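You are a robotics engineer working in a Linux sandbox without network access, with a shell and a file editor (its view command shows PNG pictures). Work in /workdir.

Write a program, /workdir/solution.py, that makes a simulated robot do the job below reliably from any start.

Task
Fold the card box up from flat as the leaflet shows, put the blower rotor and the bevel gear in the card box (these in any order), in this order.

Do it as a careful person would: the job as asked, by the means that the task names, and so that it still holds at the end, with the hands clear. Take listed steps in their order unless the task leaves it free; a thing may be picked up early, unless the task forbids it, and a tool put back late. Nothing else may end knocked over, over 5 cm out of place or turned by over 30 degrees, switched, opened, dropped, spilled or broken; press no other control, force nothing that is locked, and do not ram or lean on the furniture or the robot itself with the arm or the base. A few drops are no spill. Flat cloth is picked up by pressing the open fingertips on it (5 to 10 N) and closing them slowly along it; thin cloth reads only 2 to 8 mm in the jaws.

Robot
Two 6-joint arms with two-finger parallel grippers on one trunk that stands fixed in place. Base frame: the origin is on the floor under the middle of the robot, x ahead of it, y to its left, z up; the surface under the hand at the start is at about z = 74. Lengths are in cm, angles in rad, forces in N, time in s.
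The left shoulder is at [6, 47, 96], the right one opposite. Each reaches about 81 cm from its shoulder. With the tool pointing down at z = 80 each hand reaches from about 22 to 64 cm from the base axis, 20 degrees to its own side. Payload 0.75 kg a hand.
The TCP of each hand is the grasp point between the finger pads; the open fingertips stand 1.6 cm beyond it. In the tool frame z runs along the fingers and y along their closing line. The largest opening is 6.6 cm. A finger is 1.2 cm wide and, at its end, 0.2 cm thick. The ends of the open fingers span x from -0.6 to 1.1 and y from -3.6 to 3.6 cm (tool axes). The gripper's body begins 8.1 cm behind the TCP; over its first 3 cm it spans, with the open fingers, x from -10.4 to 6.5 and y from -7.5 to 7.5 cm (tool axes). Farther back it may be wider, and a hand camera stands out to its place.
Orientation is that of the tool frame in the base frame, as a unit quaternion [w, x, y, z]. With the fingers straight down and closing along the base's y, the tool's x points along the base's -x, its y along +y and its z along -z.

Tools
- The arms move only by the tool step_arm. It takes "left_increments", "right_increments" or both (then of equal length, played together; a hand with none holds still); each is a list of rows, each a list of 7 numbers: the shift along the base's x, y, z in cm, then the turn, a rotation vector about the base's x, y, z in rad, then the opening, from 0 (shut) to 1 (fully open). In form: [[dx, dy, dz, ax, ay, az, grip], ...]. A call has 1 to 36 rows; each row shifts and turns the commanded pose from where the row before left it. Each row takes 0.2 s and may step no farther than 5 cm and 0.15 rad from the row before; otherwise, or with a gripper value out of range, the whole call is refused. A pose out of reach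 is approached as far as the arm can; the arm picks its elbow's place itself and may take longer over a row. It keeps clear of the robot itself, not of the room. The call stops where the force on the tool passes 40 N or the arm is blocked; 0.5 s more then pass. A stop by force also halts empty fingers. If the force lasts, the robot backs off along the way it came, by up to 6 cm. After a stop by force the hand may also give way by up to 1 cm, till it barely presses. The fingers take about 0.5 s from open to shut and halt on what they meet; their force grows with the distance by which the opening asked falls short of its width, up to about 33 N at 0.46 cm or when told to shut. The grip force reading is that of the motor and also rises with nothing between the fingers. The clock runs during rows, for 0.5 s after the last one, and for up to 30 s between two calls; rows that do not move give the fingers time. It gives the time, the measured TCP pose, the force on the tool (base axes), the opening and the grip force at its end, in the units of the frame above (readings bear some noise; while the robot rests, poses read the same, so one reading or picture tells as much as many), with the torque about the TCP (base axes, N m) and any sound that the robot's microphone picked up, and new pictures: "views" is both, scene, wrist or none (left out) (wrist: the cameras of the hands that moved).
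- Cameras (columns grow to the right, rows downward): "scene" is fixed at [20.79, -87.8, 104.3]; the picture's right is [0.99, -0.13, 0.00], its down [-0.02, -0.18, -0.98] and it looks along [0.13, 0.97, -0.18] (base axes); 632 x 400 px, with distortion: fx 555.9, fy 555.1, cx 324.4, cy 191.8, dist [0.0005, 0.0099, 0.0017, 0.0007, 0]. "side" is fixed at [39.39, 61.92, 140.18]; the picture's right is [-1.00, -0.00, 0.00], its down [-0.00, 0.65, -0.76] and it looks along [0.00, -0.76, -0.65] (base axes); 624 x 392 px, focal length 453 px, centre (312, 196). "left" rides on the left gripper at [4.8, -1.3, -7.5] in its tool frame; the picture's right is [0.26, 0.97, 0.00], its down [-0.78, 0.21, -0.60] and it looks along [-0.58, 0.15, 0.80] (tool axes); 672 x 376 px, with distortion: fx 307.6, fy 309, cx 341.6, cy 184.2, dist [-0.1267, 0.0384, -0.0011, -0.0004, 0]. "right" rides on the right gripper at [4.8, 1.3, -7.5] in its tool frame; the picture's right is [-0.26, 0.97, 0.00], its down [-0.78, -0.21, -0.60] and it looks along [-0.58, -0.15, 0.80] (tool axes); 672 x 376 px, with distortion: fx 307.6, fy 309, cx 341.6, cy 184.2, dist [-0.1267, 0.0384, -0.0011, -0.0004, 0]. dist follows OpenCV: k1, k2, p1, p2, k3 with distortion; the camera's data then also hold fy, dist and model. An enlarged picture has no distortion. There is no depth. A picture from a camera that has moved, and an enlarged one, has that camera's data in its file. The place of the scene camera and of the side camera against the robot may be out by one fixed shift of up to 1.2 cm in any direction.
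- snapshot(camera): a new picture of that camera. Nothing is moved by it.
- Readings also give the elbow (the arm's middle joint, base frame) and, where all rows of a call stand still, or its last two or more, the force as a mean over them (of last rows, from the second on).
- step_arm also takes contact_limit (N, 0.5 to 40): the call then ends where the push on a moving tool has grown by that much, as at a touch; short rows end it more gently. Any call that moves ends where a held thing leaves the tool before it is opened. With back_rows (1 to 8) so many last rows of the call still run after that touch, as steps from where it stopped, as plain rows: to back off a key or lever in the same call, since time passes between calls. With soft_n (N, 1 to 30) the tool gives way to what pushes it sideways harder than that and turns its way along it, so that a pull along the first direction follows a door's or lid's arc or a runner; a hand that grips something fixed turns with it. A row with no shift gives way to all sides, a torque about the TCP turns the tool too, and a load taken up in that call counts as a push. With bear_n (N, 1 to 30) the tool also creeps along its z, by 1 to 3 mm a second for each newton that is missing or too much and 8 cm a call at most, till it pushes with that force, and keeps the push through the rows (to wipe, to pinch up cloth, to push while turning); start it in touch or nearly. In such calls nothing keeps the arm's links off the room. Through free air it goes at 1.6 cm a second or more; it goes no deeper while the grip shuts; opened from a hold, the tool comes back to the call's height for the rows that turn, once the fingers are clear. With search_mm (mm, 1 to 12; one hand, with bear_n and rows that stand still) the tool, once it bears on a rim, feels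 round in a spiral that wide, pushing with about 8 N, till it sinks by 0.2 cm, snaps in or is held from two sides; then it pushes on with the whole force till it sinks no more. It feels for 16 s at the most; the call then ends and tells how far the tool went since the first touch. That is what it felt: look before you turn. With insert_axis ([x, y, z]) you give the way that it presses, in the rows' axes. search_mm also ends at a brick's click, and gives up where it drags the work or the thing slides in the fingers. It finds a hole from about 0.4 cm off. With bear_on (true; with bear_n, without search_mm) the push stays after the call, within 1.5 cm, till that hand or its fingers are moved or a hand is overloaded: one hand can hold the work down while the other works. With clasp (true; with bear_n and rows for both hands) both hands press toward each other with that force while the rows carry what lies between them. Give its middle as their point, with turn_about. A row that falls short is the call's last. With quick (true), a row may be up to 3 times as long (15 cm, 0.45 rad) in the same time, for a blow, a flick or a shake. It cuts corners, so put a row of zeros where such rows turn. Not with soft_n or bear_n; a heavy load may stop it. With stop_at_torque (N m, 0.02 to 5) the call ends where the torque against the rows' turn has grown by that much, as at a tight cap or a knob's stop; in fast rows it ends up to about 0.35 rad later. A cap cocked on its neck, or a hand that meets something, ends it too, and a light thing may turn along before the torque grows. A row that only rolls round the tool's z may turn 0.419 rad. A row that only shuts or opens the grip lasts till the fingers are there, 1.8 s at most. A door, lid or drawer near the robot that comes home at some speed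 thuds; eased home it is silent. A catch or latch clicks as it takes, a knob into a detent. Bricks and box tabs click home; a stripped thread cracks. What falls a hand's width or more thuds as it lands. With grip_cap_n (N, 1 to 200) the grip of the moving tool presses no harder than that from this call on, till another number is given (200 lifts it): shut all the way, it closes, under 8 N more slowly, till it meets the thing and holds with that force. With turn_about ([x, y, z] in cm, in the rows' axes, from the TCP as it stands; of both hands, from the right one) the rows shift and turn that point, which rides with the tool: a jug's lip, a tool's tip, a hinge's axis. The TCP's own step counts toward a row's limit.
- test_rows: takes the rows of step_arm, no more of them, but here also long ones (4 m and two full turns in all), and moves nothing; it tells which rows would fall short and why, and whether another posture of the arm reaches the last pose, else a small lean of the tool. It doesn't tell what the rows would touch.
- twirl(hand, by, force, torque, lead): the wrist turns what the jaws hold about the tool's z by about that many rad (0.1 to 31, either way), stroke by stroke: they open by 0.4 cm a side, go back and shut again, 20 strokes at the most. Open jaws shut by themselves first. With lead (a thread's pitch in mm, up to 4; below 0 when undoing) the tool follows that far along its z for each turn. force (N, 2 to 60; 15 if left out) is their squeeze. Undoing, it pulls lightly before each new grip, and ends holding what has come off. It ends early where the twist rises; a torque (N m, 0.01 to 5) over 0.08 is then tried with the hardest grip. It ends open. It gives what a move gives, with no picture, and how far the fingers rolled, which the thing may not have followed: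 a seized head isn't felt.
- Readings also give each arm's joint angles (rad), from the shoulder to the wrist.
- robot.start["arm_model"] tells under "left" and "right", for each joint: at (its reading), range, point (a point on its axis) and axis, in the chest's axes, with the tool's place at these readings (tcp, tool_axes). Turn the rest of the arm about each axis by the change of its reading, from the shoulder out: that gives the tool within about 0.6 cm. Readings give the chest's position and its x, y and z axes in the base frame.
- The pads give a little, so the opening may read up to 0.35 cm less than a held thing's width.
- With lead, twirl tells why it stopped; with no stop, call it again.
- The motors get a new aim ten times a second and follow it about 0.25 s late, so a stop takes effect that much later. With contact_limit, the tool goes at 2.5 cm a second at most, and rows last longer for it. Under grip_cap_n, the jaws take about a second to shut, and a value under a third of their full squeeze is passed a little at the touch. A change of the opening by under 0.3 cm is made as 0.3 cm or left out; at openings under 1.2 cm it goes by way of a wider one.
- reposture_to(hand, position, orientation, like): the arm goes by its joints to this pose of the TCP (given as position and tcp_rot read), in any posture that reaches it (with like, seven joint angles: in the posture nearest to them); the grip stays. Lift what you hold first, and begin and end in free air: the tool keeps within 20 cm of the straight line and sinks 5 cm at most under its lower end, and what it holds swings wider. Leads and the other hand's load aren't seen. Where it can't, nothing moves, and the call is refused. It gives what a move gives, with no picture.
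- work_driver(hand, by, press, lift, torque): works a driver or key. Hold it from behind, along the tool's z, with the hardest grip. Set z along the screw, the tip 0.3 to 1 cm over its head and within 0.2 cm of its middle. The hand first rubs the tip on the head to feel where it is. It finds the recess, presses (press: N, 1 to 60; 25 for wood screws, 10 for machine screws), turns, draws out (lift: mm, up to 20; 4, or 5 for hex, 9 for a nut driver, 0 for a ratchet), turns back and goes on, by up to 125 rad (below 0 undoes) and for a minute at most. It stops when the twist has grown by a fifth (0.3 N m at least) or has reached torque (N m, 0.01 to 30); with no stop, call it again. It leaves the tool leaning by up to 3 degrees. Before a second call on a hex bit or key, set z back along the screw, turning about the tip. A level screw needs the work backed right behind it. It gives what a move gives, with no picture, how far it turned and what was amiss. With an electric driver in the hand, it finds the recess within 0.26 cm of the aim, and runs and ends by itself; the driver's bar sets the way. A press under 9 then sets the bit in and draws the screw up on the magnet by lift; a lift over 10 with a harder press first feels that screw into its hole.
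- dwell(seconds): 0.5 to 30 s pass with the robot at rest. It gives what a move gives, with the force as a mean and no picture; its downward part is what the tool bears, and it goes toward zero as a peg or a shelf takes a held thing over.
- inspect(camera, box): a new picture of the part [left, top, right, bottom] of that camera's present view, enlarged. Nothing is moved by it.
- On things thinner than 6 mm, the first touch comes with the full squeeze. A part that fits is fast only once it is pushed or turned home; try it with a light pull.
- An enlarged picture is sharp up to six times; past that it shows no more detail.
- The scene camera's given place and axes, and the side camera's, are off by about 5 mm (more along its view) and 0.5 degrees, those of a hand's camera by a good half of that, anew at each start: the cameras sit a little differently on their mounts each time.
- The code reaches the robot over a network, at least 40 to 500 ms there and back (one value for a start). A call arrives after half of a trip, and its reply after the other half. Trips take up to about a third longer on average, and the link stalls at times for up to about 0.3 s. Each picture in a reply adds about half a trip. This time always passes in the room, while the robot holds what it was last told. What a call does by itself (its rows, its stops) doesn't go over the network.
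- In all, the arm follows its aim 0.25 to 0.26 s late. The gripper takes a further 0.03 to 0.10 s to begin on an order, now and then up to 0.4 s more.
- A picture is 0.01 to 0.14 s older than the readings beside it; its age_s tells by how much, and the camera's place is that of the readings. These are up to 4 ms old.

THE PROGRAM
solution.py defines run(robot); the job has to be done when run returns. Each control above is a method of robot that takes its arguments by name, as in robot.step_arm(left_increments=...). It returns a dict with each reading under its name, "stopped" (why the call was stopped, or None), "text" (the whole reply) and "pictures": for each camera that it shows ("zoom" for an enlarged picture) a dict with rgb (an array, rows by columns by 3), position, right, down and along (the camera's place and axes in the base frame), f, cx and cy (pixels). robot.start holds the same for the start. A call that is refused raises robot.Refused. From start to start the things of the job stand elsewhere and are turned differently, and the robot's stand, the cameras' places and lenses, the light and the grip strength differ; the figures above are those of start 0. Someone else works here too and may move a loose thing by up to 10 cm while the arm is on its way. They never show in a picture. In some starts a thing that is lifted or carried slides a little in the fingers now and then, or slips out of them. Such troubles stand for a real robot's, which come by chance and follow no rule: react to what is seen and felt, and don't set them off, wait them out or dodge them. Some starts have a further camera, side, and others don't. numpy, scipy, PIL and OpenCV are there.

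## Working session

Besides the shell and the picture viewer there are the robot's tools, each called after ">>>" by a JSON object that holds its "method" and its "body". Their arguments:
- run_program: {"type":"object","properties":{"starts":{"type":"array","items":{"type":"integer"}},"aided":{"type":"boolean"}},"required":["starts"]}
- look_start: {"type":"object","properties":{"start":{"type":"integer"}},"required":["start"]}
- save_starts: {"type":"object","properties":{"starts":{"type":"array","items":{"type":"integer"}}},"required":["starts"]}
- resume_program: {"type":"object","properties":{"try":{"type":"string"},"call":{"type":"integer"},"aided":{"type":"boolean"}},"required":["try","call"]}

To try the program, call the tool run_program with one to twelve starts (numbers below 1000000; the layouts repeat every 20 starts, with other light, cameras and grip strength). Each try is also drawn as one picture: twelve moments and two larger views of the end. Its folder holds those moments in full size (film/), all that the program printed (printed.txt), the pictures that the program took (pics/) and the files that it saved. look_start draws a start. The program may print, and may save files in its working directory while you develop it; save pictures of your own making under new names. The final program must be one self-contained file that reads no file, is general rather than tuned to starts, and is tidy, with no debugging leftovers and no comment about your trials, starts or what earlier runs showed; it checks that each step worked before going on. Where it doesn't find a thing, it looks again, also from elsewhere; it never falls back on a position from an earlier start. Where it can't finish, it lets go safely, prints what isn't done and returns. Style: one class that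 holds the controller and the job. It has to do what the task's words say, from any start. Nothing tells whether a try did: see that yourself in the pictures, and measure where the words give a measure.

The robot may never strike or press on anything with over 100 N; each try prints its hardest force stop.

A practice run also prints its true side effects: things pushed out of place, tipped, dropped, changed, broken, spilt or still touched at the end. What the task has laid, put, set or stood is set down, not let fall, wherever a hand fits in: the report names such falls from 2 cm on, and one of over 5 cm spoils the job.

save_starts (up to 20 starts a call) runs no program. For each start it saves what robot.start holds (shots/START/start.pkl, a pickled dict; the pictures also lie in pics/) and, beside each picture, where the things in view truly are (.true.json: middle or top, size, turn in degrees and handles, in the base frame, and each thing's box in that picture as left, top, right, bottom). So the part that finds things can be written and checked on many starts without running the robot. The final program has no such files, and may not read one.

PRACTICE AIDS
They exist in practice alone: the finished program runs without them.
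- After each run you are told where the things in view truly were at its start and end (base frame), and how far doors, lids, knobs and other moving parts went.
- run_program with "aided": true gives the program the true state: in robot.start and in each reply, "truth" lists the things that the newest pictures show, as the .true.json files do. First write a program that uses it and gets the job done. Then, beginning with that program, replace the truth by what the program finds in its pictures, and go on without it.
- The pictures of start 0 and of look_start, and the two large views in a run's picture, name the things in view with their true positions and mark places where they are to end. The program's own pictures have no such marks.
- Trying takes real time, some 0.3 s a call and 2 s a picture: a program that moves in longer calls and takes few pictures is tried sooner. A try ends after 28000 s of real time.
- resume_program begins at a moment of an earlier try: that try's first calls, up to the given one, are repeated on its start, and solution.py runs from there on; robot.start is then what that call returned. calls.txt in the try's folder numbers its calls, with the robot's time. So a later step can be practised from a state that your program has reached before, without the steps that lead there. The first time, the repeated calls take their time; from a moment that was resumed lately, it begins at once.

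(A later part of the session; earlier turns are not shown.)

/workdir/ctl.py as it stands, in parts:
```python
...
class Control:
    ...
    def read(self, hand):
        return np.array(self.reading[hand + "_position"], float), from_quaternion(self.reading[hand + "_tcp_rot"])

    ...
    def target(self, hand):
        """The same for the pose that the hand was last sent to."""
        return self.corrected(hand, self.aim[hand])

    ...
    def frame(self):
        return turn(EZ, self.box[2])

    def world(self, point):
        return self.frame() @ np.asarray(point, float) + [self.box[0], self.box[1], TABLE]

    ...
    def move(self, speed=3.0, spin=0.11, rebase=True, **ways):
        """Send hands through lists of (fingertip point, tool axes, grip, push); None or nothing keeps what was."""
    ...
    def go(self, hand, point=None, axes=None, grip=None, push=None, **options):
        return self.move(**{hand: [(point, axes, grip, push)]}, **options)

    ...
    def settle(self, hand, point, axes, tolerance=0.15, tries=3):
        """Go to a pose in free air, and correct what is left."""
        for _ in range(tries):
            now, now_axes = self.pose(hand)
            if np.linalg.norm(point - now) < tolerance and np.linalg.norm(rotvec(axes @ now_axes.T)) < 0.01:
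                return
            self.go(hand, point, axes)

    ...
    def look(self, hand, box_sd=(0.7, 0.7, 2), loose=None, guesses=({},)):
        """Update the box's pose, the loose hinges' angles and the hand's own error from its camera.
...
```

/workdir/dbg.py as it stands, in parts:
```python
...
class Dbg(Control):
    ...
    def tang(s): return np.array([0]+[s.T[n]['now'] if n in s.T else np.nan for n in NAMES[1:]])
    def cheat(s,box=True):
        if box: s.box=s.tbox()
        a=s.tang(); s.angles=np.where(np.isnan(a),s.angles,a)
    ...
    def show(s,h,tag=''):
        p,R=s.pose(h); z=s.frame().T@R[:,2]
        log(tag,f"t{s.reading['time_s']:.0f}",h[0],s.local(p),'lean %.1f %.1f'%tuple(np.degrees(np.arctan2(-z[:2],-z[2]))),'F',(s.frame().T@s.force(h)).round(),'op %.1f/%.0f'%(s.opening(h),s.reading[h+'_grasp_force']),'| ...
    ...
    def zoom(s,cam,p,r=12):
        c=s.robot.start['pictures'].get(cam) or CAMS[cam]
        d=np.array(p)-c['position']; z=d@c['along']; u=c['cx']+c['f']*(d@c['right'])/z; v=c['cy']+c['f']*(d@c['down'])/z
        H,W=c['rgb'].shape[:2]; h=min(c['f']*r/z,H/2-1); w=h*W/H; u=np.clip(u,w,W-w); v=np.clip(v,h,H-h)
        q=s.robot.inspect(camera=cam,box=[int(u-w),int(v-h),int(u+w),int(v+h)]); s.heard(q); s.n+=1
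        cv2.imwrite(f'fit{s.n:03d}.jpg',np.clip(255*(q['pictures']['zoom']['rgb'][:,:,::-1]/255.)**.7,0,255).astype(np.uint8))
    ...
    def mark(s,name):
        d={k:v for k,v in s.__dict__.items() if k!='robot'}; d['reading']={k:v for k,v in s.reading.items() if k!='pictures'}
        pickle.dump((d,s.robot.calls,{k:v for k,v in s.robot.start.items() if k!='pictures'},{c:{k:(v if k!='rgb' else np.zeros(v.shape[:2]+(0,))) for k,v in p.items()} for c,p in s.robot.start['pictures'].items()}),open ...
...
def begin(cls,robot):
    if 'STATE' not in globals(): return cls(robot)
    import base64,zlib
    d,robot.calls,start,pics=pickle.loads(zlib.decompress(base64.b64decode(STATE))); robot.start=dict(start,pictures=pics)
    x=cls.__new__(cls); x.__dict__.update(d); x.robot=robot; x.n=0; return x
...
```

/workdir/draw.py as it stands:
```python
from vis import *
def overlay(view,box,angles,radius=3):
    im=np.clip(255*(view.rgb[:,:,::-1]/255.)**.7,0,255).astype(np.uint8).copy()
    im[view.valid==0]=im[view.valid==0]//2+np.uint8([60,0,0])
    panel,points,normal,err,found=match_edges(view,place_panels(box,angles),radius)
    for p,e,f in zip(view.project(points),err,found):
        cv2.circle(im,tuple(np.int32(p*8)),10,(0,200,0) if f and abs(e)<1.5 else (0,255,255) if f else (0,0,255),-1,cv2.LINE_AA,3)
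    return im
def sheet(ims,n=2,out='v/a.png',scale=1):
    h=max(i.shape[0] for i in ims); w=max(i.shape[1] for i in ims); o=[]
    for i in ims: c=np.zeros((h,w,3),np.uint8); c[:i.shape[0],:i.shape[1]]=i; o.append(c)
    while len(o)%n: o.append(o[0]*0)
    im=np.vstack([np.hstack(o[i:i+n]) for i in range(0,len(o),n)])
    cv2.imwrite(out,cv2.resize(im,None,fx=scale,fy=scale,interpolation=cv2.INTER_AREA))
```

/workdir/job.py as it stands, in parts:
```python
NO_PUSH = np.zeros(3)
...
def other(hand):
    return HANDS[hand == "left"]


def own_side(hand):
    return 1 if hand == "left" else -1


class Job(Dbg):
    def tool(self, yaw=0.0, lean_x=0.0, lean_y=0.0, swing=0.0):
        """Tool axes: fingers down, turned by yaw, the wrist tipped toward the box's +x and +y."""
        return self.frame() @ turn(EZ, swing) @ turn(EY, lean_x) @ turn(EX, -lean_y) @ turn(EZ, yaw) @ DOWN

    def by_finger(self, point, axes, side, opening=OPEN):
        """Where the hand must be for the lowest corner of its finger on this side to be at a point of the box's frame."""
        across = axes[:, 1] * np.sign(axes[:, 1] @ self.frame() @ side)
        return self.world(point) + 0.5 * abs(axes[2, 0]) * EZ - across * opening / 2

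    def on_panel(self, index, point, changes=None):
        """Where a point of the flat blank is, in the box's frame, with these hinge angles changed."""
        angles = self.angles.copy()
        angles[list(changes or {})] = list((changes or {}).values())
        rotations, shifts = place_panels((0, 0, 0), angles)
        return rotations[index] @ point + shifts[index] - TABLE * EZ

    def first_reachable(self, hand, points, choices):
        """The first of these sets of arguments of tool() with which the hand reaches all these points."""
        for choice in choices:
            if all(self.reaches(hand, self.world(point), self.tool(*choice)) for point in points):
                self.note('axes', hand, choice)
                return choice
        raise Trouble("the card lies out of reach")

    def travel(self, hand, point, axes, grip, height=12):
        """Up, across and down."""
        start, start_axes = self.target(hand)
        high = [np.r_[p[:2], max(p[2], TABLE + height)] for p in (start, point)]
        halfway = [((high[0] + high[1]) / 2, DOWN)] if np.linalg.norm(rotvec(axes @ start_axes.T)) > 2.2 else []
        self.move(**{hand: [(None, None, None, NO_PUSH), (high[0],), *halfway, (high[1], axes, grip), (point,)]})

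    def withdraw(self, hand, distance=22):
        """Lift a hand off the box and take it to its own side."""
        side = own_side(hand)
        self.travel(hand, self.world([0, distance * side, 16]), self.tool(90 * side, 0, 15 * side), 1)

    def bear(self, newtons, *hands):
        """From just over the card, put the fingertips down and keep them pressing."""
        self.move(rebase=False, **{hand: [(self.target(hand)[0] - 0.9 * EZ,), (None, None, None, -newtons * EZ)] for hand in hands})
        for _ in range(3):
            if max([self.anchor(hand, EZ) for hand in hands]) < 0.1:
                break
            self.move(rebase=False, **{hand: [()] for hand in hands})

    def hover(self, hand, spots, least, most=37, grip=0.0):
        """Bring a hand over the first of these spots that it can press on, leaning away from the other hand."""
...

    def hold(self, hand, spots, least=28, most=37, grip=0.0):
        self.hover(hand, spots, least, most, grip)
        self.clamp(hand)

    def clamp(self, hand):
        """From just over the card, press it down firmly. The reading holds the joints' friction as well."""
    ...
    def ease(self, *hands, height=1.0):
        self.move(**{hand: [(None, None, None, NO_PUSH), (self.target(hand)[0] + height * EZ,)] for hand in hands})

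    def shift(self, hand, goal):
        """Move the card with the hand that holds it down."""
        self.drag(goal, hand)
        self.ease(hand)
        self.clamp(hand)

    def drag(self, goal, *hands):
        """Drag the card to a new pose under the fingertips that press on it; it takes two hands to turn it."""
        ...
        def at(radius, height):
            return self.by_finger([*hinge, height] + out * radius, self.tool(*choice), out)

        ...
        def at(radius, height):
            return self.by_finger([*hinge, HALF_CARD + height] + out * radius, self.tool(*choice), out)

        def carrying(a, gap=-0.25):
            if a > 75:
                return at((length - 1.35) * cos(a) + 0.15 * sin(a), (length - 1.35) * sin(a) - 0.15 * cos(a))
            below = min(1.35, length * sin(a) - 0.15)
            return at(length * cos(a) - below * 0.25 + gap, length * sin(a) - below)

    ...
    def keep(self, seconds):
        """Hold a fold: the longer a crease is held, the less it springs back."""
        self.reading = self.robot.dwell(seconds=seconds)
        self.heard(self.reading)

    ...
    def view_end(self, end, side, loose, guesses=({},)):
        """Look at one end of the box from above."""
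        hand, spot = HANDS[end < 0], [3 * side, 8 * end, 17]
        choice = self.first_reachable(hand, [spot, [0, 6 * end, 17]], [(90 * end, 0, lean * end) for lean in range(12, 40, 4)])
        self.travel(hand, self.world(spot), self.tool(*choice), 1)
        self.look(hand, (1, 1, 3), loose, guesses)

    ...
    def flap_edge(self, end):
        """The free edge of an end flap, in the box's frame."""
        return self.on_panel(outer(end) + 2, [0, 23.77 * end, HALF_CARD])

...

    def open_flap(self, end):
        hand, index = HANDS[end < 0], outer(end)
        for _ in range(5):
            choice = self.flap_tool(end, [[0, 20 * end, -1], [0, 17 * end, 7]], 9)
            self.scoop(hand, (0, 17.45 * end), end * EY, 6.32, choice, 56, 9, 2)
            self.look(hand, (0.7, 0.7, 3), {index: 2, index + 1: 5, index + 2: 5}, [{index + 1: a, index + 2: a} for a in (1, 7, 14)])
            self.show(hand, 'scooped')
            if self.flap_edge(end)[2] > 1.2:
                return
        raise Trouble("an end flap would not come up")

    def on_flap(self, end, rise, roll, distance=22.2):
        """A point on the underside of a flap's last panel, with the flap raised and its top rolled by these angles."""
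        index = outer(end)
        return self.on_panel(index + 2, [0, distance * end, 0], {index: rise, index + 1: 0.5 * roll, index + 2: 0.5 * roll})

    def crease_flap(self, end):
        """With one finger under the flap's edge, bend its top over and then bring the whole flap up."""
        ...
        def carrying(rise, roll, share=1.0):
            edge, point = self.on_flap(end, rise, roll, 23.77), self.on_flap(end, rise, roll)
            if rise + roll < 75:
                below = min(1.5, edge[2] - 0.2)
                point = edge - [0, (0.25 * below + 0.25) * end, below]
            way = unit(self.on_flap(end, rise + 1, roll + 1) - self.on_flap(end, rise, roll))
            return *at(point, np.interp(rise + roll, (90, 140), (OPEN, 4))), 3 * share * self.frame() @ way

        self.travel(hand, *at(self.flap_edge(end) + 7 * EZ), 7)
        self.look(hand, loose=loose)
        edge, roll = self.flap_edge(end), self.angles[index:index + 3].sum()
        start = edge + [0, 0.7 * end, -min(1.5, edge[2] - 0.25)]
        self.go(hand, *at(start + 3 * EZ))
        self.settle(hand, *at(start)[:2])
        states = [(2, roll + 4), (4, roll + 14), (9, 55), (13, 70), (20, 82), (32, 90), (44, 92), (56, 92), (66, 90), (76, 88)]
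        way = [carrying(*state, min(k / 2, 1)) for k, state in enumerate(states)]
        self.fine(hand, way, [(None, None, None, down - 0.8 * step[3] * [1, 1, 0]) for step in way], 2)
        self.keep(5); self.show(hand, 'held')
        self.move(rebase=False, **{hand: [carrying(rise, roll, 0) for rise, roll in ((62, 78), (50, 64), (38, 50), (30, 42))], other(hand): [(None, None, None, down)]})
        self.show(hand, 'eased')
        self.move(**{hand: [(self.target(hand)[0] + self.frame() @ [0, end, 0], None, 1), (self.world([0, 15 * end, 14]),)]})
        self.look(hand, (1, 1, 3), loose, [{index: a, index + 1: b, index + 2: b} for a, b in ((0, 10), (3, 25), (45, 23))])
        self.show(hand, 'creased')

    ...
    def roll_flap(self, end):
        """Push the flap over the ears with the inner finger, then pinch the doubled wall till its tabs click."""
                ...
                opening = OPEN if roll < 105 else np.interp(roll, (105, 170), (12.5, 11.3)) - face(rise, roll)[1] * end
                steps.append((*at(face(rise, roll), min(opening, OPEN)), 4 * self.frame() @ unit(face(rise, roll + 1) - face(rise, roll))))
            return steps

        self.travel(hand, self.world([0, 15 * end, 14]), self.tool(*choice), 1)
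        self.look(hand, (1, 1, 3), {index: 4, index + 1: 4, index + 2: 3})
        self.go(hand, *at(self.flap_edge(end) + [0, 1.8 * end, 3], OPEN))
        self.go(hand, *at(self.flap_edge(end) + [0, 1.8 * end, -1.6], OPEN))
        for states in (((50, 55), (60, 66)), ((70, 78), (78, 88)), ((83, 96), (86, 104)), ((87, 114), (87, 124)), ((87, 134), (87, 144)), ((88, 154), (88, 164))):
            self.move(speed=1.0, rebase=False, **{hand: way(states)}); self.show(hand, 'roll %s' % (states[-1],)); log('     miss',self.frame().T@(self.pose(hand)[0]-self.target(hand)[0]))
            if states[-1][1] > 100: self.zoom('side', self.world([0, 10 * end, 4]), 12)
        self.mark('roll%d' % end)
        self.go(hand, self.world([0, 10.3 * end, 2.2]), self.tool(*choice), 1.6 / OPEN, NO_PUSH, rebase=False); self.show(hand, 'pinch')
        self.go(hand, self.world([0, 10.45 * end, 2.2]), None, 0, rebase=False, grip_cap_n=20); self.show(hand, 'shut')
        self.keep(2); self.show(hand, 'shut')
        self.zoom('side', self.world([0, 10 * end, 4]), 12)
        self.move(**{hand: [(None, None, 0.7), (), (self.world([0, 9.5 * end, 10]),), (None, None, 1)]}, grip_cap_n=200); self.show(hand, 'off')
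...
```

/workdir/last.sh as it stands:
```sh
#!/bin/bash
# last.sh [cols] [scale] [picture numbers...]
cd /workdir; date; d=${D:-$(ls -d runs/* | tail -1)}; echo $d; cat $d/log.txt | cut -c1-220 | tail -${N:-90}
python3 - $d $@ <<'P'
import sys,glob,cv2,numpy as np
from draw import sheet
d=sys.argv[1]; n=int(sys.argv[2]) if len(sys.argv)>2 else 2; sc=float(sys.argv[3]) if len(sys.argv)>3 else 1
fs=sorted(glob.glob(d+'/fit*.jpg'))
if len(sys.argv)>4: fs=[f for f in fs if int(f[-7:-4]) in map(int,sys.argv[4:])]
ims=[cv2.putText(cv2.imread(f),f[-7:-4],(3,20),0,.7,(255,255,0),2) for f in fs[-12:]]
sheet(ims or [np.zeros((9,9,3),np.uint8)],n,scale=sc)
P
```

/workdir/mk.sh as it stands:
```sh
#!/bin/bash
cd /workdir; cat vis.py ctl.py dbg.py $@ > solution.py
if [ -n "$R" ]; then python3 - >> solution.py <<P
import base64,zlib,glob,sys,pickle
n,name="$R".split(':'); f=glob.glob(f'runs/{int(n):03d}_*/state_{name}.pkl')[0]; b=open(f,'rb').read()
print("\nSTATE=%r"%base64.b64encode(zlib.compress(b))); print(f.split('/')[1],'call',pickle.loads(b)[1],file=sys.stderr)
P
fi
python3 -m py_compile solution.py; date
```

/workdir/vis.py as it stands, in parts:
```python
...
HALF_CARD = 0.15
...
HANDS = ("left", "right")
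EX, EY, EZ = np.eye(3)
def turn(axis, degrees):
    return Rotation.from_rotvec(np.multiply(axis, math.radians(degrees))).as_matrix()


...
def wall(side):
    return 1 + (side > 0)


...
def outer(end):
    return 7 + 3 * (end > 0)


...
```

>>> {"method": "resume_program", "body": {"try": "058_start10", "call": 185, "aided": true}}

```text
start 10: the program ran to its end; ended at 354 s after 14 calls; force stops 1, the hardest at 40 N; side effects: om box is still touched; om box right inner is still touched; picture: runs/060_start10/film.png
truly, at the start (base frame, cm): card box middle [35.0, 14.2, 74.1], turned -90.0 degrees; blower rotor middle [31.6, -16.5, 75.7], turned -112.0 degrees; card box inside top [35.4, 14.2, 74.3], turned -90.0 degrees; bevel gear middle [39.0, -19.6, 75.6], turned -112.0 degrees; card box left back ear middle [44.8, 27.6, 74.1], turned to 0.0 degrees (shut 90.0, open 0.0); card box left outer wall middle [35.1, 28.2, 74.1], turned to 0.0 degrees (shut 90.0, open 0.0); card box left wall top middle [35.1, 31.7, 74.1], turned to 0.0 degrees (shut 90.0, open 0.0); card box back wall middle [44.9, 14.2, 74.1], turned to 0.0 degrees (shut 90.0, open 0.0); card box left inner wall middle [35.1, 35.1, 74.1], turned to 0.0 degrees (shut 90.0, open 0.0); card box right inner wall middle [35.0, -6.7, 74.1], turned to 0.0 degrees (shut 90.0, open 0.0); order tray middle [35.3, -18.0, 74.6], turned -112.0 degrees; card box right wall top middle [35.0, -3.3, 74.1], turned to 0.0 degrees (shut 90.0, open 0.0); card box right outer wall middle [35.0, 0.2, 74.1], turned to 0.0 degrees (shut 90.0, open 0.0); card box left front ear middle [25.4, 27.7, 74.1], turned to 0.0 degrees (shut 90.0, open 0.0); card box right front ear middle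 [25.3, 0.7, 74.1], turned to 0.0 degrees (shut 90.0, open 0.0); card box right back ear middle [44.7, 0.7, 74.1], turned to 0.0 degrees (shut 90.0, open 0.0)
truly, at the end (base frame, cm): card box middle [32.3, 16.8, 74.1], turned -85.0 degrees; blower rotor middle [31.6, -16.5, 75.7], turned -112.0 degrees; card box inside top [32.7, 16.9, 74.3], turned -85.0 degrees; bevel gear middle [39.0, -19.6, 75.6], turned -112.0 degrees; card box right inner wall middle [34.2, -4.0, 74.3], turned to -1.2 degrees (shut 90.0, open 0.0); card box right wall top middle [33.9, -0.6, 74.3], turned to -1.2 degrees (shut 90.0, open 0.0); card box right outer wall middle [33.6, 2.9, 74.2], turned to 1.4 degrees (shut 90.0, open 0.0); card box front wall middle [25.0, 16.2, 77.2], turned to 77.7 degrees (shut 90.0, open 0.0); card box left front ear middle [26.9, 27.2, 77.7], turned to 83.1 degrees (shut 90.0, open 0.0); card box back wall middle [39.5, 17.5, 77.3], turned to 79.2 degrees (shut 90.0, open 0.0); card box left back ear middle [35.5, 28.0, 77.7], turned to 84.0 degrees (shut 90.0, open 0.0); card box left outer wall middle [31.0, 30.8, 74.2], turned to 0.1 degrees (shut 90.0, open 0.0); card box right back ear middle [37.5, 6.4, 77.7], turned to 83.0 degrees (shut 90.0, open 0.0); card box right front ear middle [28.9, 6.0, 77.7], turned to 89.5 degrees (shut 90.0, open 0.0); card box left wall top middle [30.7, 34.3, 74.2], turned to 0.0 degrees (shut 90.0, open 0.0); order tray middle [35.3, -18.0, 74.6], turned -112.0 degrees
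truly, parts that move: card box left back ear turns from 90 (shut) to 0 (open) degrees: 0 at the start, 0 to 84.2 on the way, 84 at the end; card box left outer wall turns from 90 (shut) to 0 (open) degrees: 0 at the start, 0 to 0.1 on the way, 0.1 at the end; card box left wall top turns from 90 (shut) to 0 (open) degrees: 0 at the start, 0 to 0 on the way, 0 at the end; card box back wall turns from 90 (shut) to 0 (open) degrees: 0 at the start, 0 to 79.2 on the way, 79.2 at the end; card box left inner wall turns from 90 (shut) to 0 (open) degrees: 0 at the start, 0 to 0 on the way, -0 at the end; card box right inner wall turns from 90 (shut) to 0 (open) degrees: 0 at the start, -1.2 to 0 on the way, -1.2 at the end; card box right wall top turns from 90 (shut) to 0 (open) degrees: 0 at the start, -1.2 to 0.3 on the way, -1.2 at the end; card box right outer wall turns from 90 (shut) to 0 (open) degrees: 0 at the start, 0 to 1.4 on the way, 1.4 at the end
```

```bash
cd /workdir; cut -c1-420 runs/060*/log.txt | grep -v 'joint\|elbow\|chest\|tcp_rot\|torque\|opening\|grasp'
```

```text
axes right (0, 0, -9)
 look1 r 16+174/34 box [31.86 16.73  4.29] d [ 0.    0.   -0.08] w [-0.7  2.1 -2.2] F78 B79 rf90 lf83 rb83 lb84
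   miss [-0.19 -0.68 -0.05] [-3. -9.  6.] [ -0.19 -21.19   0.31] F78 B79 rf90 lf83 rb83 lb84 box[32.  16.3  4. ] t0
   miss [-0.5  -0.13 -0.  ] [ -4. -11.   3.] [ -0.5  -20.64   0.36] F78 B79 rf90 lf83 rb83 lb84 box[32.  16.3  4. ] t0
   miss [-0.45 -0.09 -0.04] [-10. -25.  12.] [ -0.45 -20.61   0.32] F78 B79 rf90 lf83 rb83 lb84 box[32.  16.3  4. ] t0
   | time_s: 350.4
   | left_position: [31.02, 20.53, 75.72]
   | left_ft_force: [-1.7, 10.1, 25.4]
   | right_position: [33.3, -4.06, 75.97]
   | right_ft_force: [-10.6, -27.4, 11.9]
   miss [-0.44 -0.1  -0.06] [-13. -27.  12.] [ -0.44 -20.61   0.3 ] F78 B79 rf90 lf83 rb83 lb84 box[32.  16.3  4. ] t0
   | time_s: 351.4
   | left_position: [31.02, 20.55, 75.71]
   | left_ft_force: [-0.8, 10.6, 27.1]
   | right_position: [33.38, -4.06, 76.0]
   | right_ft_force: [-5.7, -23.9, 13.1]
   miss [-0.37 -0.1  -0.03] [ -7. -23.  13.] [ -0.37 -20.61   0.33] F78 B79 rf90 lf83 rb83 lb84 box[32.  16.3  4. ] t0
   | time_s: 352.4
   | left_position: [31.03, 20.56, 75.71]
   | left_ft_force: [-2.8, 11.2, 28.5]
   | right_position: [33.41, -4.06, 76.01]
   | right_ft_force: [-6.0, -24.2, 12.3]
   miss [-0.34 -0.09 -0.02] [ -8. -24.  12.] [ -0.34 -20.6    0.34] F78 B79 rf90 lf83 rb83 lb84 box[32.  16.3  4. ] t0
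  # ['stopped in row 1 (left hand): the force on the tool passed its limit at 40 N (the readings are from after the stop); the commanded pose is now the measured one']
   | time_s: 353.9
   | left_position: [31.17, 20.66, 75.77]
   | left_ft_force: [-1.2, 1.6, 1.2]
   | right_position: [33.96, -3.68, 76.15]
   | right_ft_force: [-0.2, -1.3, 0.5]
   | stops so far: 1, the hardest at 40 N
   | stopped in row 1 (left hand): the force on the tool passed its limit at 40 N (the readings are from after the stop); the commanded pose is now the measured one
flap(-1)
    ~~~~~~~~~~~^^^^
  File "solution.py", line 891, in open_flap
    self.scoop(hand, (0, 17.45 * end), end * EY, 6.32, choice, 56, 9, 2)
    ~~~~~~~~~~^^^^^^^^^^^^^^^^^^^^^^^^^^^^^^^^^^^^^^^^^^^^^^^^^^^^^^^^^^
  File "solution.py", line 777, in scoop
    self.fine(hand, way, back)
    ~~~~~~~~~^^^^^^^^^^^^^^^^^
  File "solution.py", line 939, in fine
    self.move(rebase=False, **{hand: way[k:k+n], other(hand): back[k:k+n]}); d = self.frame().T @ (self.pose(hand)[0] - self.target(hand)[0])
    ~~~~~~~~~^^^^^^^^^^^^^^^^^^^^^^^^^^^^^^^^^^^^^^^^^^^^^^^^^^^^^^^^^^^^^^
  File "solution.py", line 487, in move
    raise Trouble("a move was stopped")
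<run_path>.Trouble: a move was stopped
```

```bash
cd /workdir; python3 - <<'P'
s=open('job.py').read()
s=s.replace('''    def hold(self, hand, spots, least=28, most=37, grip=0.0):
        self.hover(hand, spots, least, most, grip)
        self.clamp(hand)
''','''    def hold(self, hand, spots, least=28, most=37, grip=0.0, firm=False):
        self.hover(hand, spots, least, most, grip)
        self.clamp(hand) if firm else self.bear(12, hand)
        self.show(hand, 'hold')
''')
s=s.replace('''        self.drag(goal, hand)
        self.ease(hand)
        self.clamp(hand)''','''        self.drag(goal, hand)
        self.ease(hand)
        self.bear(12, hand)''')
a=s.index("    def open_flap("); b=s.index("    def on_flap(")
s=s[:a]+'''    def square_wall(self, hand, side):
        """Push a long wall that has sagged outward upright again."""
        s = own_side(hand)
        choice = self.first_reachable(hand, [[3 * side, 7 * s, 3], [6 * side, 7 * s, 9]], [(90 * s, 0, lean * s) for lean in range(18, 40, 3)])
        axes = self.tool(*choice)
        start, end = (self.by_finger([x * side, 7 * s, 4], axes, side * EX) for x in (9.6, 6.75))
        self.travel(hand, start, axes, 1, 9)
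        self.go(hand, end, push=-1.5 * side * self.frame() @ EX, speed=1, rebase=False); self.show(hand, 'square')
        self.keep(2); self.show(hand, 'square')
        self.move(**{hand: [((start + end) / 2, None, None, NO_PUSH), (start + 5 * EZ,)]}); self.show(hand, 'squared')

    def open_flap(self, end, tilt=30):
        """Pin a flap to the table and tip the box up over it by a long wall, so that the flap stays raised."""
        hand, index = HANDS[end < 0], outer(end)
        lifter = other(hand)
        self.hold(hand, [(0, 15.2 * end)], 19, grip=1)
        self.ease(lifter)
        hinge, axis, side = self.world([0, 10.8 * end, HALF_CARD]), -end * self.frame() @ EX, end * -1
        spot = self.on_panel(wall(side), [10 * side, -end, HALF_CARD])
        choice = self.first_reachable(lifter, [spot, spot + [0, 3.5 * end, 5]],
                                      [(-90 * end, side * 6, -lean * end) for lean in range(6, 30, 3)])
        point, axes = self.world(spot), self.tool(choice[0], choice[1], choice[2] - end * tilt / 2)

        def tipped(angle):
            return hinge + turn(axis, angle) @ (point - hinge), turn(axis, angle / 2) @ axes

        self.travel(lifter, point - 5 * axes[:, 2], axes, 0.7, 9)
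        self.go(lifter, point); self.show(lifter, 'astride')
        self.go(lifter, grip=0, grip_cap_n=10); self.show(lifter, 'pinched')
        self.move(speed=1.5, rebase=False, **{lifter: [(*tipped(a), None, 1.5 * EZ) for a in np.linspace(0, tilt, 5)[1:]]})
        self.show(lifter, 'tipped')
        self.keep(6); self.show(lifter, 'tipped')
        self.zoom('side', self.world([0, 5 * end, 4]), 18)
        self.move(**{hand: [(None, None, None, NO_PUSH), (self.world([0, 19 * end, 12]),)]}); self.show(hand, 'unpinned')
        self.move(speed=1.5, rebase=False, **{lifter: [(*tipped(a), None, NO_PUSH) for a in np.linspace(tilt, -1, 5)[1:]]})
        self.show(lifter, 'down')
        self.move(grip_cap_n=200, **{lifter: [(None, None, 0.7), (), (point - 6 * axes[:, 2],)]})
        self.view_end(end, 0, {index: 5, index + 1: 2, wall(1): 3, wall(-1): 3}, [{index: a} for a in (1, 16)])
        self.show(hand, 'opened')

'''+s[b:]
a=s.index("        edge, roll = self.flap_edge(end), self.angles"); b=s.index("        way = [carrying(*state")
s=s[:a]+'''        edge, rise = self.flap_edge(end), self.angles[index]
        start = edge + [0, 0.7 * end, -min(1.5, edge[2] - 0.25)]
        self.go(hand, *at(start + 3 * EZ))
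        self.settle(hand, *at(start)[:2])
        states = [(rise + 3, 0), (rise + 10, 2), (38, 6), (48, 10), (58, 15), (68, 22), (78, 32), (85, 45), (88, 60), (88, 75)]
'''+s[b:]
s=s.replace("((62, 78), (50, 64), (38, 50), (30, 42))","((78, 64), (64, 52), (50, 40), (40, 30))")
s=s.replace("((0, 10), (3, 25), (45, 23))","((17, 0), (50, 20))")
s=s.replace("self.travel(hand, *at(self.flap_edge(end) + 7 * EZ), 7)\n        self.look(hand, loose=loose)\n","self.travel(hand, *at(self.flap_edge(end) + 7 * EZ), 7)\n")
s=s.replace('''        self.move(**{hand: [(self.target(hand)[0] + self.frame() @ [0, end, 0], None, 1), (self.world([0, 15 * end, 14]),)]})
        self.look(hand, (1, 1, 3), loose,''','''        self.move(**{hand: [(self.target(hand)[0] + self.frame() @ [0, end, 0], None, 1), (self.world([0, 15 * end, 15]),)]})
        self.view_end(end, 0, loose,''')
s=s.replace("hand, spot = HANDS[end < 0], [3 * side, 8 * end, 17]","hand, spot = HANDS[end < 0], [3 * side, (8 if side else 13) * end, 17]")
s=s.replace("(((50, 55), (60, 66)),","(((55, 50), (63, 64)),")
open('job.py','w').write(s)
P
cat > e32.py <<'E'
def run_(robot):
    x=begin(Job,robot); CY=17; x.cheat(False); x.ease('left'); x.bear(12,'left')
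    x.square_wall('right',1); x.square_wall('right',-1); x.cheat(False)
    x.open_flap(-1); x.mark('f0')
    x.hold('left',[(0,3)],16,22,grip=1); x.crease_flap(-1); x.mark('f1')
    if x.tang()[7]<30: return
    x.withdraw('right',32); x.shift('left',[32,11,0]); x.mark('f2')
    x.roll_flap(-1); x.mark('r1')
E
R=58:e2 ./mk.sh job.py e32.py
```

```text
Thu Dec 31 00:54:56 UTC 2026058_start10 call 185
```

>>> {"method": "resume_program", "body": {"try": "058_start10", "call": 185, "aided": true}}

```text
start 10: the program ran to its end; ended at 376 s after 22 calls; force stops 0; side effects: om box right side is still touched; picture: runs/061_start10/film.png
truly, at the start (base frame, cm): card box middle [35.0, 14.2, 74.1], turned -90.0 degrees; blower rotor middle [31.6, -16.5, 75.7], turned -112.0 degrees; card box inside top [35.4, 14.2, 74.3], turned -90.0 degrees; bevel gear middle [39.0, -19.6, 75.6], turned -112.0 degrees; card box left back ear middle [44.8, 27.6, 74.1], turned to 0.0 degrees (shut 90.0, open 0.0); card box left outer wall middle [35.1, 28.2, 74.1], turned to 0.0 degrees (shut 90.0, open 0.0); card box left wall top middle [35.1, 31.7, 74.1], turned to 0.0 degrees (shut 90.0, open 0.0); card box back wall middle [44.9, 14.2, 74.1], turned to 0.0 degrees (shut 90.0, open 0.0); card box left inner wall middle [35.1, 35.1, 74.1], turned to 0.0 degrees (shut 90.0, open 0.0); card box right inner wall middle [35.0, -6.7, 74.1], turned to 0.0 degrees (shut 90.0, open 0.0); order tray middle [35.3, -18.0, 74.6], turned -112.0 degrees; card box right wall top middle [35.0, -3.3, 74.1], turned to 0.0 degrees (shut 90.0, open 0.0); card box right outer wall middle [35.0, 0.2, 74.1], turned to 0.0 degrees (shut 90.0, open 0.0); card box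 left front ear middle [25.4, 27.7, 74.1], turned to 0.0 degrees (shut 90.0, open 0.0); card box right front ear middle [25.3, 0.7, 74.1], turned to 0.0 degrees (shut 90.0, open 0.0); card box right back ear middle [44.7, 0.7, 74.1], turned to 0.0 degrees (shut 90.0, open 0.0)
truly, at the end (base frame, cm): card box middle [31.9, 16.4, 74.2], turned -86.0 degrees; blower rotor middle [31.6, -16.5, 75.7], turned -112.0 degrees; card box inside top [32.3, 16.4, 74.3], turned -86.0 degrees; bevel gear middle [39.0, -19.6, 75.6], turned -112.0 degrees; card box right wall top middle [33.0, -1.1, 74.2], turned to 1.1 degrees (shut 90.0, open 0.0); card box right outer wall middle [32.8, 2.4, 74.1], turned to -0.0 degrees (shut 90.0, open 0.0); card box right inner wall middle [33.2, -4.5, 74.2], turned to -0.0 degrees (shut 90.0, open 0.0); card box right back ear middle [36.5, 5.8, 77.4], turned to 82.8 degrees (shut 90.0, open 0.0); card box right front ear middle [28.8, 5.6, 77.3], turned to 89.3 degrees (shut 90.0, open 0.0); card box back wall middle [38.8, 16.8, 77.3], turned to 85.5 degrees (shut 90.0, open 0.0); card box left back ear middle [35.1, 27.4, 77.4], turned to 84.0 degrees (shut 90.0, open 0.0); card box front wall middle [25.1, 15.9, 77.3], turned to 87.0 degrees (shut 90.0, open 0.0); card box left front ear middle [27.3, 26.9, 77.3], turned to 83.2 degrees (shut 90.0, open 0.0); order tray middle [35.3, -18.0, 74.6], turned -112.0 degrees; card box left outer wall middle [31.0, 30.3, 74.2], turned to 0.1 degrees (shut 90.0, open 0.0); card box left wall top middle [30.7, 33.8, 74.2], turned to 0.0 degrees (shut 90.0, open 0.0)
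truly, parts that move: card box left back ear turns from 90 (shut) to 0 (open) degrees: 0 at the start, 0 to 84.2 on the way, 84 at the end; card box left outer wall turns from 90 (shut) to 0 (open) degrees: 0 at the start, 0 to 0.1 on the way, 0.1 at the end; card box left wall top turns from 90 (shut) to 0 (open) degrees: 0 at the start, 0 to 0 on the way, 0 at the end; card box back wall turns from 90 (shut) to 0 (open) degrees: 0 at the start, 0 to 92 on the way, 85.5 at the end; card box left inner wall turns from 90 (shut) to 0 (open) degrees: 0 at the start, 0 to 0 on the way, -0 at the end; card box right inner wall turns from 90 (shut) to 0 (open) degrees: 0 at the start, 0 to 0 on the way, -0 at the end; card box right wall top turns from 90 (shut) to 0 (open) degrees: 0 at the start, 0 to 1.1 on the way, 1.1 at the end; card box right outer wall turns from 90 (shut) to 0 (open) degrees: 0 at the start, 0 to 0 on the way, -0 at the end
```

```bash
cd /workdir; N=120 ./last.sh 3 0.8 
```

```text
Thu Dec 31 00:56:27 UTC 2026
runs/061_start10
axes right (-90, 0, -18)
square t344 r [ 3.28 -7.25  2.8 ] lean 0.5 -18.1 F [11. 12. -3.] op 6.6/0 | F78 B92 rf90 lf83 rb83 lb84 box[31.9 16.4  4. ] t0
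square t347 r [ 3.23 -7.28  2.8 ] lean 0.5 -18.1 F [ 9. 10. -2.] op 6.6/0 | F78 B92 rf90 lf83 rb83 lb84 box[31.9 16.4  4. ] t0
squared t348 r [ 6.27 -7.34  8.23] lean -0.2 -18.0 F [-7. -9.  1.] op 6.6/0 | F78 B86 rf90 lf83 rb83 lb84 box[31.9 16.4  4. ] t0
axes right (-90, 0, -18)
square t352 r [-3.58 -7.02  4.19] lean 0.5 -17.8 F [ -8. -11.   2.] op 6.6/0 | F92 B86 rf90 lf83 rb83 lb84 box[31.9 16.4  4. ] t0
square t355 r [-3.55 -7.02  4.18] lean 0.5 -17.8 F [ -8. -10.   2.] op 6.6/0 | F92 B86 rf90 lf83 rb83 lb84 box[31.9 16.4  4. ] t0
squared t356 r [-6.   -7.21  8.71] lean 0.5 -17.8 F [ 5.  8. -2.] op 6.6/0 | F87 B86 rf90 lf83 rb83 lb84 box[31.9 16.4  4. ] t0
axes right (-90, 0, -19, -0.0)
 look1 r 15+262/51 box [31.89 16.97  3.63] d [ 0.    0.   -0.18] w [-0.2  2.  -2.2] F87 B86 rf90 lf83 rb83 lb84
hold t364 r [ -0.   -15.37   0.22] lean 0.2 -18.7 F [-0.  1. 13.] op 6.6/1 | F87 B86 rf90 lf83 rb83 lb84 box[31.9 16.4  4. ] t0
axes left (90, 6, 6)
astride t369 l [7.17 0.58 3.97] lean 6.0 21.0 F [-4.  3.  1.] op 4.6/0 | F87 B86 rf90 lf83 rb83 lb84 box[31.9 16.4  4. ] t0
pinched t373 l [7.07 0.31 3.97] lean 6.4 21.5 F [-4.  2.  4.] op 0.2/12 | F87 B81 rf90 lf83 rb83 lb84 box[32.  16.4  4. ] t0
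  # ['stopped in row 7 (left hand): the held thing left the tool; the commanded pose is now the measured one']
Traceback (most recent call last):
  File "solution.py", line 611, in run
    try: run_(Counted(robot))
         ~~~~^^^^^^^^^^^^^^^^
  File "solution.py", line 1007, in run_
    x.open_flap(-1); x.mark('f0')
    ~~~~~~~~~~~^^^^
  File "solution.py", line 917, in open_flap
    self.move(speed=1.5, rebase=False, **{lifter: [(*tipped(a), None, 1.5 * EZ) for a in np.linspace(0, tilt, 5)[1:]]})
    ~~~~~~~~~^^^^^^^^^^^^^^^^^^^^^^^^^^^^^^^^^^^^^^^^^^^^^^^^^^^^^^^^^^^^^^^^^^^^^^^^^^^^^^^^^^^^^^^^^^^^^^^^^^^^^^^^^^
  File "solution.py", line 487, in move
    raise Trouble("a move was stopped")
<run_path>.Trouble: a move was stopped
```

View /workdir/v/a.png

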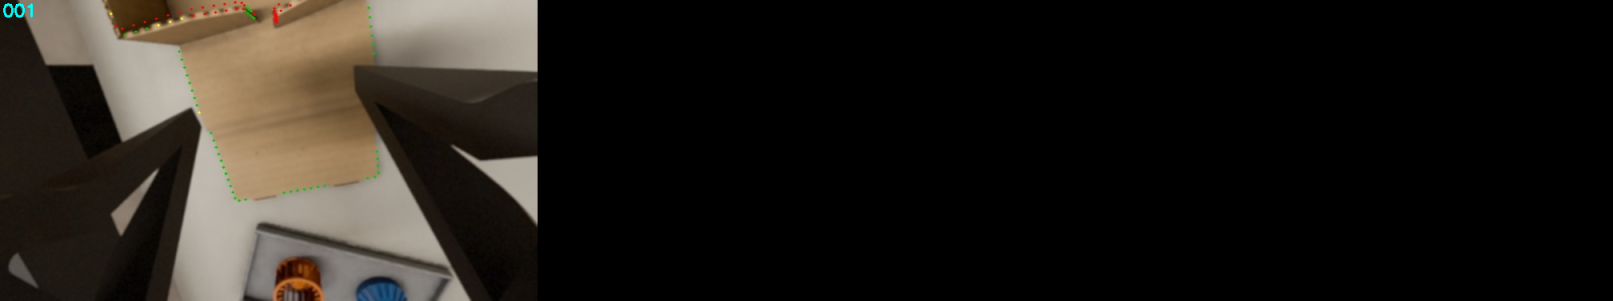

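View /workdir/runs/061_start10/film.png

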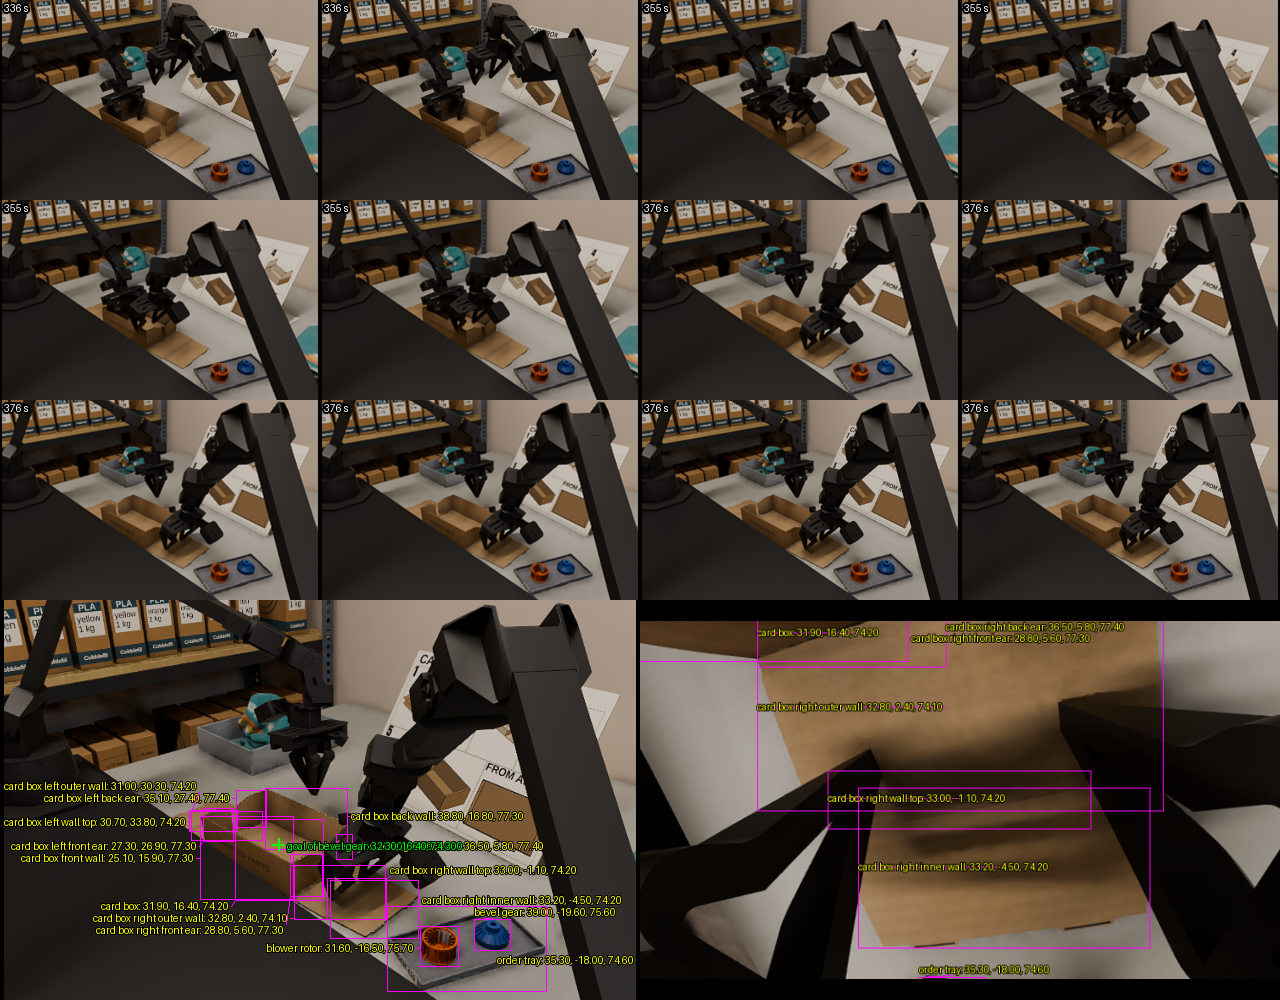

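```bash
cd /workdir; tail -5 runs/061_start10/calls.txt; ls runs/061_start10/film
```

```text
203 365.3 s step_arm
204 367.7 s step_arm
205 368.9 s step_arm
206 373.1 s step_arm
207 375.8 s step_arm
00_336s.png
01_336s.png
02_355s.png
03_355s.png
04_355s.png
05_355s.png
06_376s.png
07_376s.png
08_376s.png
09_376s.png
10_376s.png
11_376s.png
```

```bash
cd /workdir; python3 - <<'P'
s=open('job.py').read()
s=s.replace("self.go(lifter, grip=0, grip_cap_n=10); self.show","self.go(lifter, grip=0); self.show")
s=s.replace('''        self.move(speed=1.5, rebase=False, **{lifter: [(*tipped(a), None, 1.5 * EZ) for a in np.linspace(0, tilt, 5)[1:]]})
        self.show(lifter, 'tipped')''','''        for a in np.linspace(0, tilt, 7)[1:]:
            self.move(speed=1.5, rebase=False, **{lifter: [(*tipped(a), None, 1.5 * EZ)]})
            self.show(lifter, 'tipped'); self.show(hand)''')
open('job.py','w').write(s)
P
R=58:e2 ./mk.sh job.py e32.py
```

```text
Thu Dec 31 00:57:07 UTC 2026058_start10 call 185
```

>>> {"method": "resume_program", "body": {"try": "058_start10", "call": 185, "aided": true}}

```text
start 10: the program ran to its end; ended at 428 s after 54 calls; force stops 0; side effects: om box is still touched; picture: runs/062_start10/film.png
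truly, at the start (base frame, cm): card box middle [35.0, 14.2, 74.1], turned -90.0 degrees; blower rotor middle [31.6, -16.5, 75.7], turned -112.0 degrees; card box inside top [35.4, 14.2, 74.3], turned -90.0 degrees; bevel gear middle [39.0, -19.6, 75.6], turned -112.0 degrees; card box left back ear middle [44.8, 27.6, 74.1], turned to 0.0 degrees (shut 90.0, open 0.0); card box left outer wall middle [35.1, 28.2, 74.1], turned to 0.0 degrees (shut 90.0, open 0.0); card box left wall top middle [35.1, 31.7, 74.1], turned to 0.0 degrees (shut 90.0, open 0.0); card box back wall middle [44.9, 14.2, 74.1], turned to 0.0 degrees (shut 90.0, open 0.0); card box left inner wall middle [35.1, 35.1, 74.1], turned to 0.0 degrees (shut 90.0, open 0.0); card box right inner wall middle [35.0, -6.7, 74.1], turned to 0.0 degrees (shut 90.0, open 0.0); order tray middle [35.3, -18.0, 74.6], turned -112.0 degrees; card box right wall top middle [35.0, -3.3, 74.1], turned to 0.0 degrees (shut 90.0, open 0.0); card box right outer wall middle [35.0, 0.2, 74.1], turned to 0.0 degrees (shut 90.0, open 0.0); card box left front ear middle [25.4, 27.7, 74.1], turned to 0.0 degrees (shut 90.0, open 0.0); card box right front ear middle [25.3, 0.7, 74.1], turned to 0.0 degrees (shut 90.0, open 0.0); card box right back ear middle [44.7, 0.7, 74.1], turned to 0.0 degrees (shut 90.0, open 0.0)
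truly, at the end (base frame, cm): card box middle [32.4, 16.8, 74.1], turned -86.0 degrees; blower rotor middle [31.6, -16.5, 75.7], turned -112.0 degrees; card box inside top [32.8, 16.8, 74.3], turned -86.0 degrees; bevel gear middle [39.0, -19.6, 75.6], turned -112.0 degrees; card box left front ear middle [27.9, 27.3, 77.3], turned to 83.2 degrees (shut 90.0, open 0.0); card box left back ear middle [35.8, 27.8, 77.6], turned to 84.0 degrees (shut 90.0, open 0.0); card box front wall middle [25.6, 16.3, 77.3], turned to 87.0 degrees (shut 90.0, open 0.0); card box back wall middle [39.5, 17.2, 77.3], turned to 82.1 degrees (shut 90.0, open 0.0); card box left outer wall middle [31.5, 30.7, 74.2], turned to 0.1 degrees (shut 90.0, open 0.0); card box left wall top middle [31.3, 34.2, 74.2], turned to -0.0 degrees (shut 90.0, open 0.0); card box right front ear middle [29.2, 6.0, 77.3], turned to 89.1 degrees (shut 90.0, open 0.0); card box right back ear middle [37.2, 6.2, 77.6], turned to 82.7 degrees (shut 90.0, open 0.0); card box left inner wall middle [31.1, 37.6, 74.2], turned to -0.0 degrees (shut 90.0, open 0.0); card box right outer wall middle [33.3, 2.8, 74.1], turned to -0.0 degrees (shut 90.0, open 0.0); card box right wall top middle [33.5, -0.7, 74.2], turned to 6.7 degrees (shut 90.0, open 0.0); card box right inner wall middle [33.7, -4.0, 74.9], turned to 5.0 degrees (shut 90.0, open 0.0)
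truly, parts that move: card box left back ear turns from 90 (shut) to 0 (open) degrees: 0 at the start, 0 to 84.2 on the way, 84 at the end; card box left outer wall turns from 90 (shut) to 0 (open) degrees: 0 at the start, 0 to 0.1 on the way, 0.1 at the end; card box left wall top turns from 90 (shut) to 0 (open) degrees: 0 at the start, 0 to 0 on the way, -0 at the end; card box back wall turns from 90 (shut) to 0 (open) degrees: 0 at the start, 0 to 92 on the way, 82.1 at the end; card box left inner wall turns from 90 (shut) to 0 (open) degrees: 0 at the start, 0 to 0 on the way, -0 at the end; card box right inner wall turns from 90 (shut) to 0 (open) degrees: 0 at the start, 0 to 5 on the way, 5 at the end; card box right wall top turns from 90 (shut) to 0 (open) degrees: 0 at the start, 0 to 6.7 on the way, 6.7 at the end; card box right outer wall turns from 90 (shut) to 0 (open) degrees: 0 at the start, 0 to 14 on the way, -0 at the end
```

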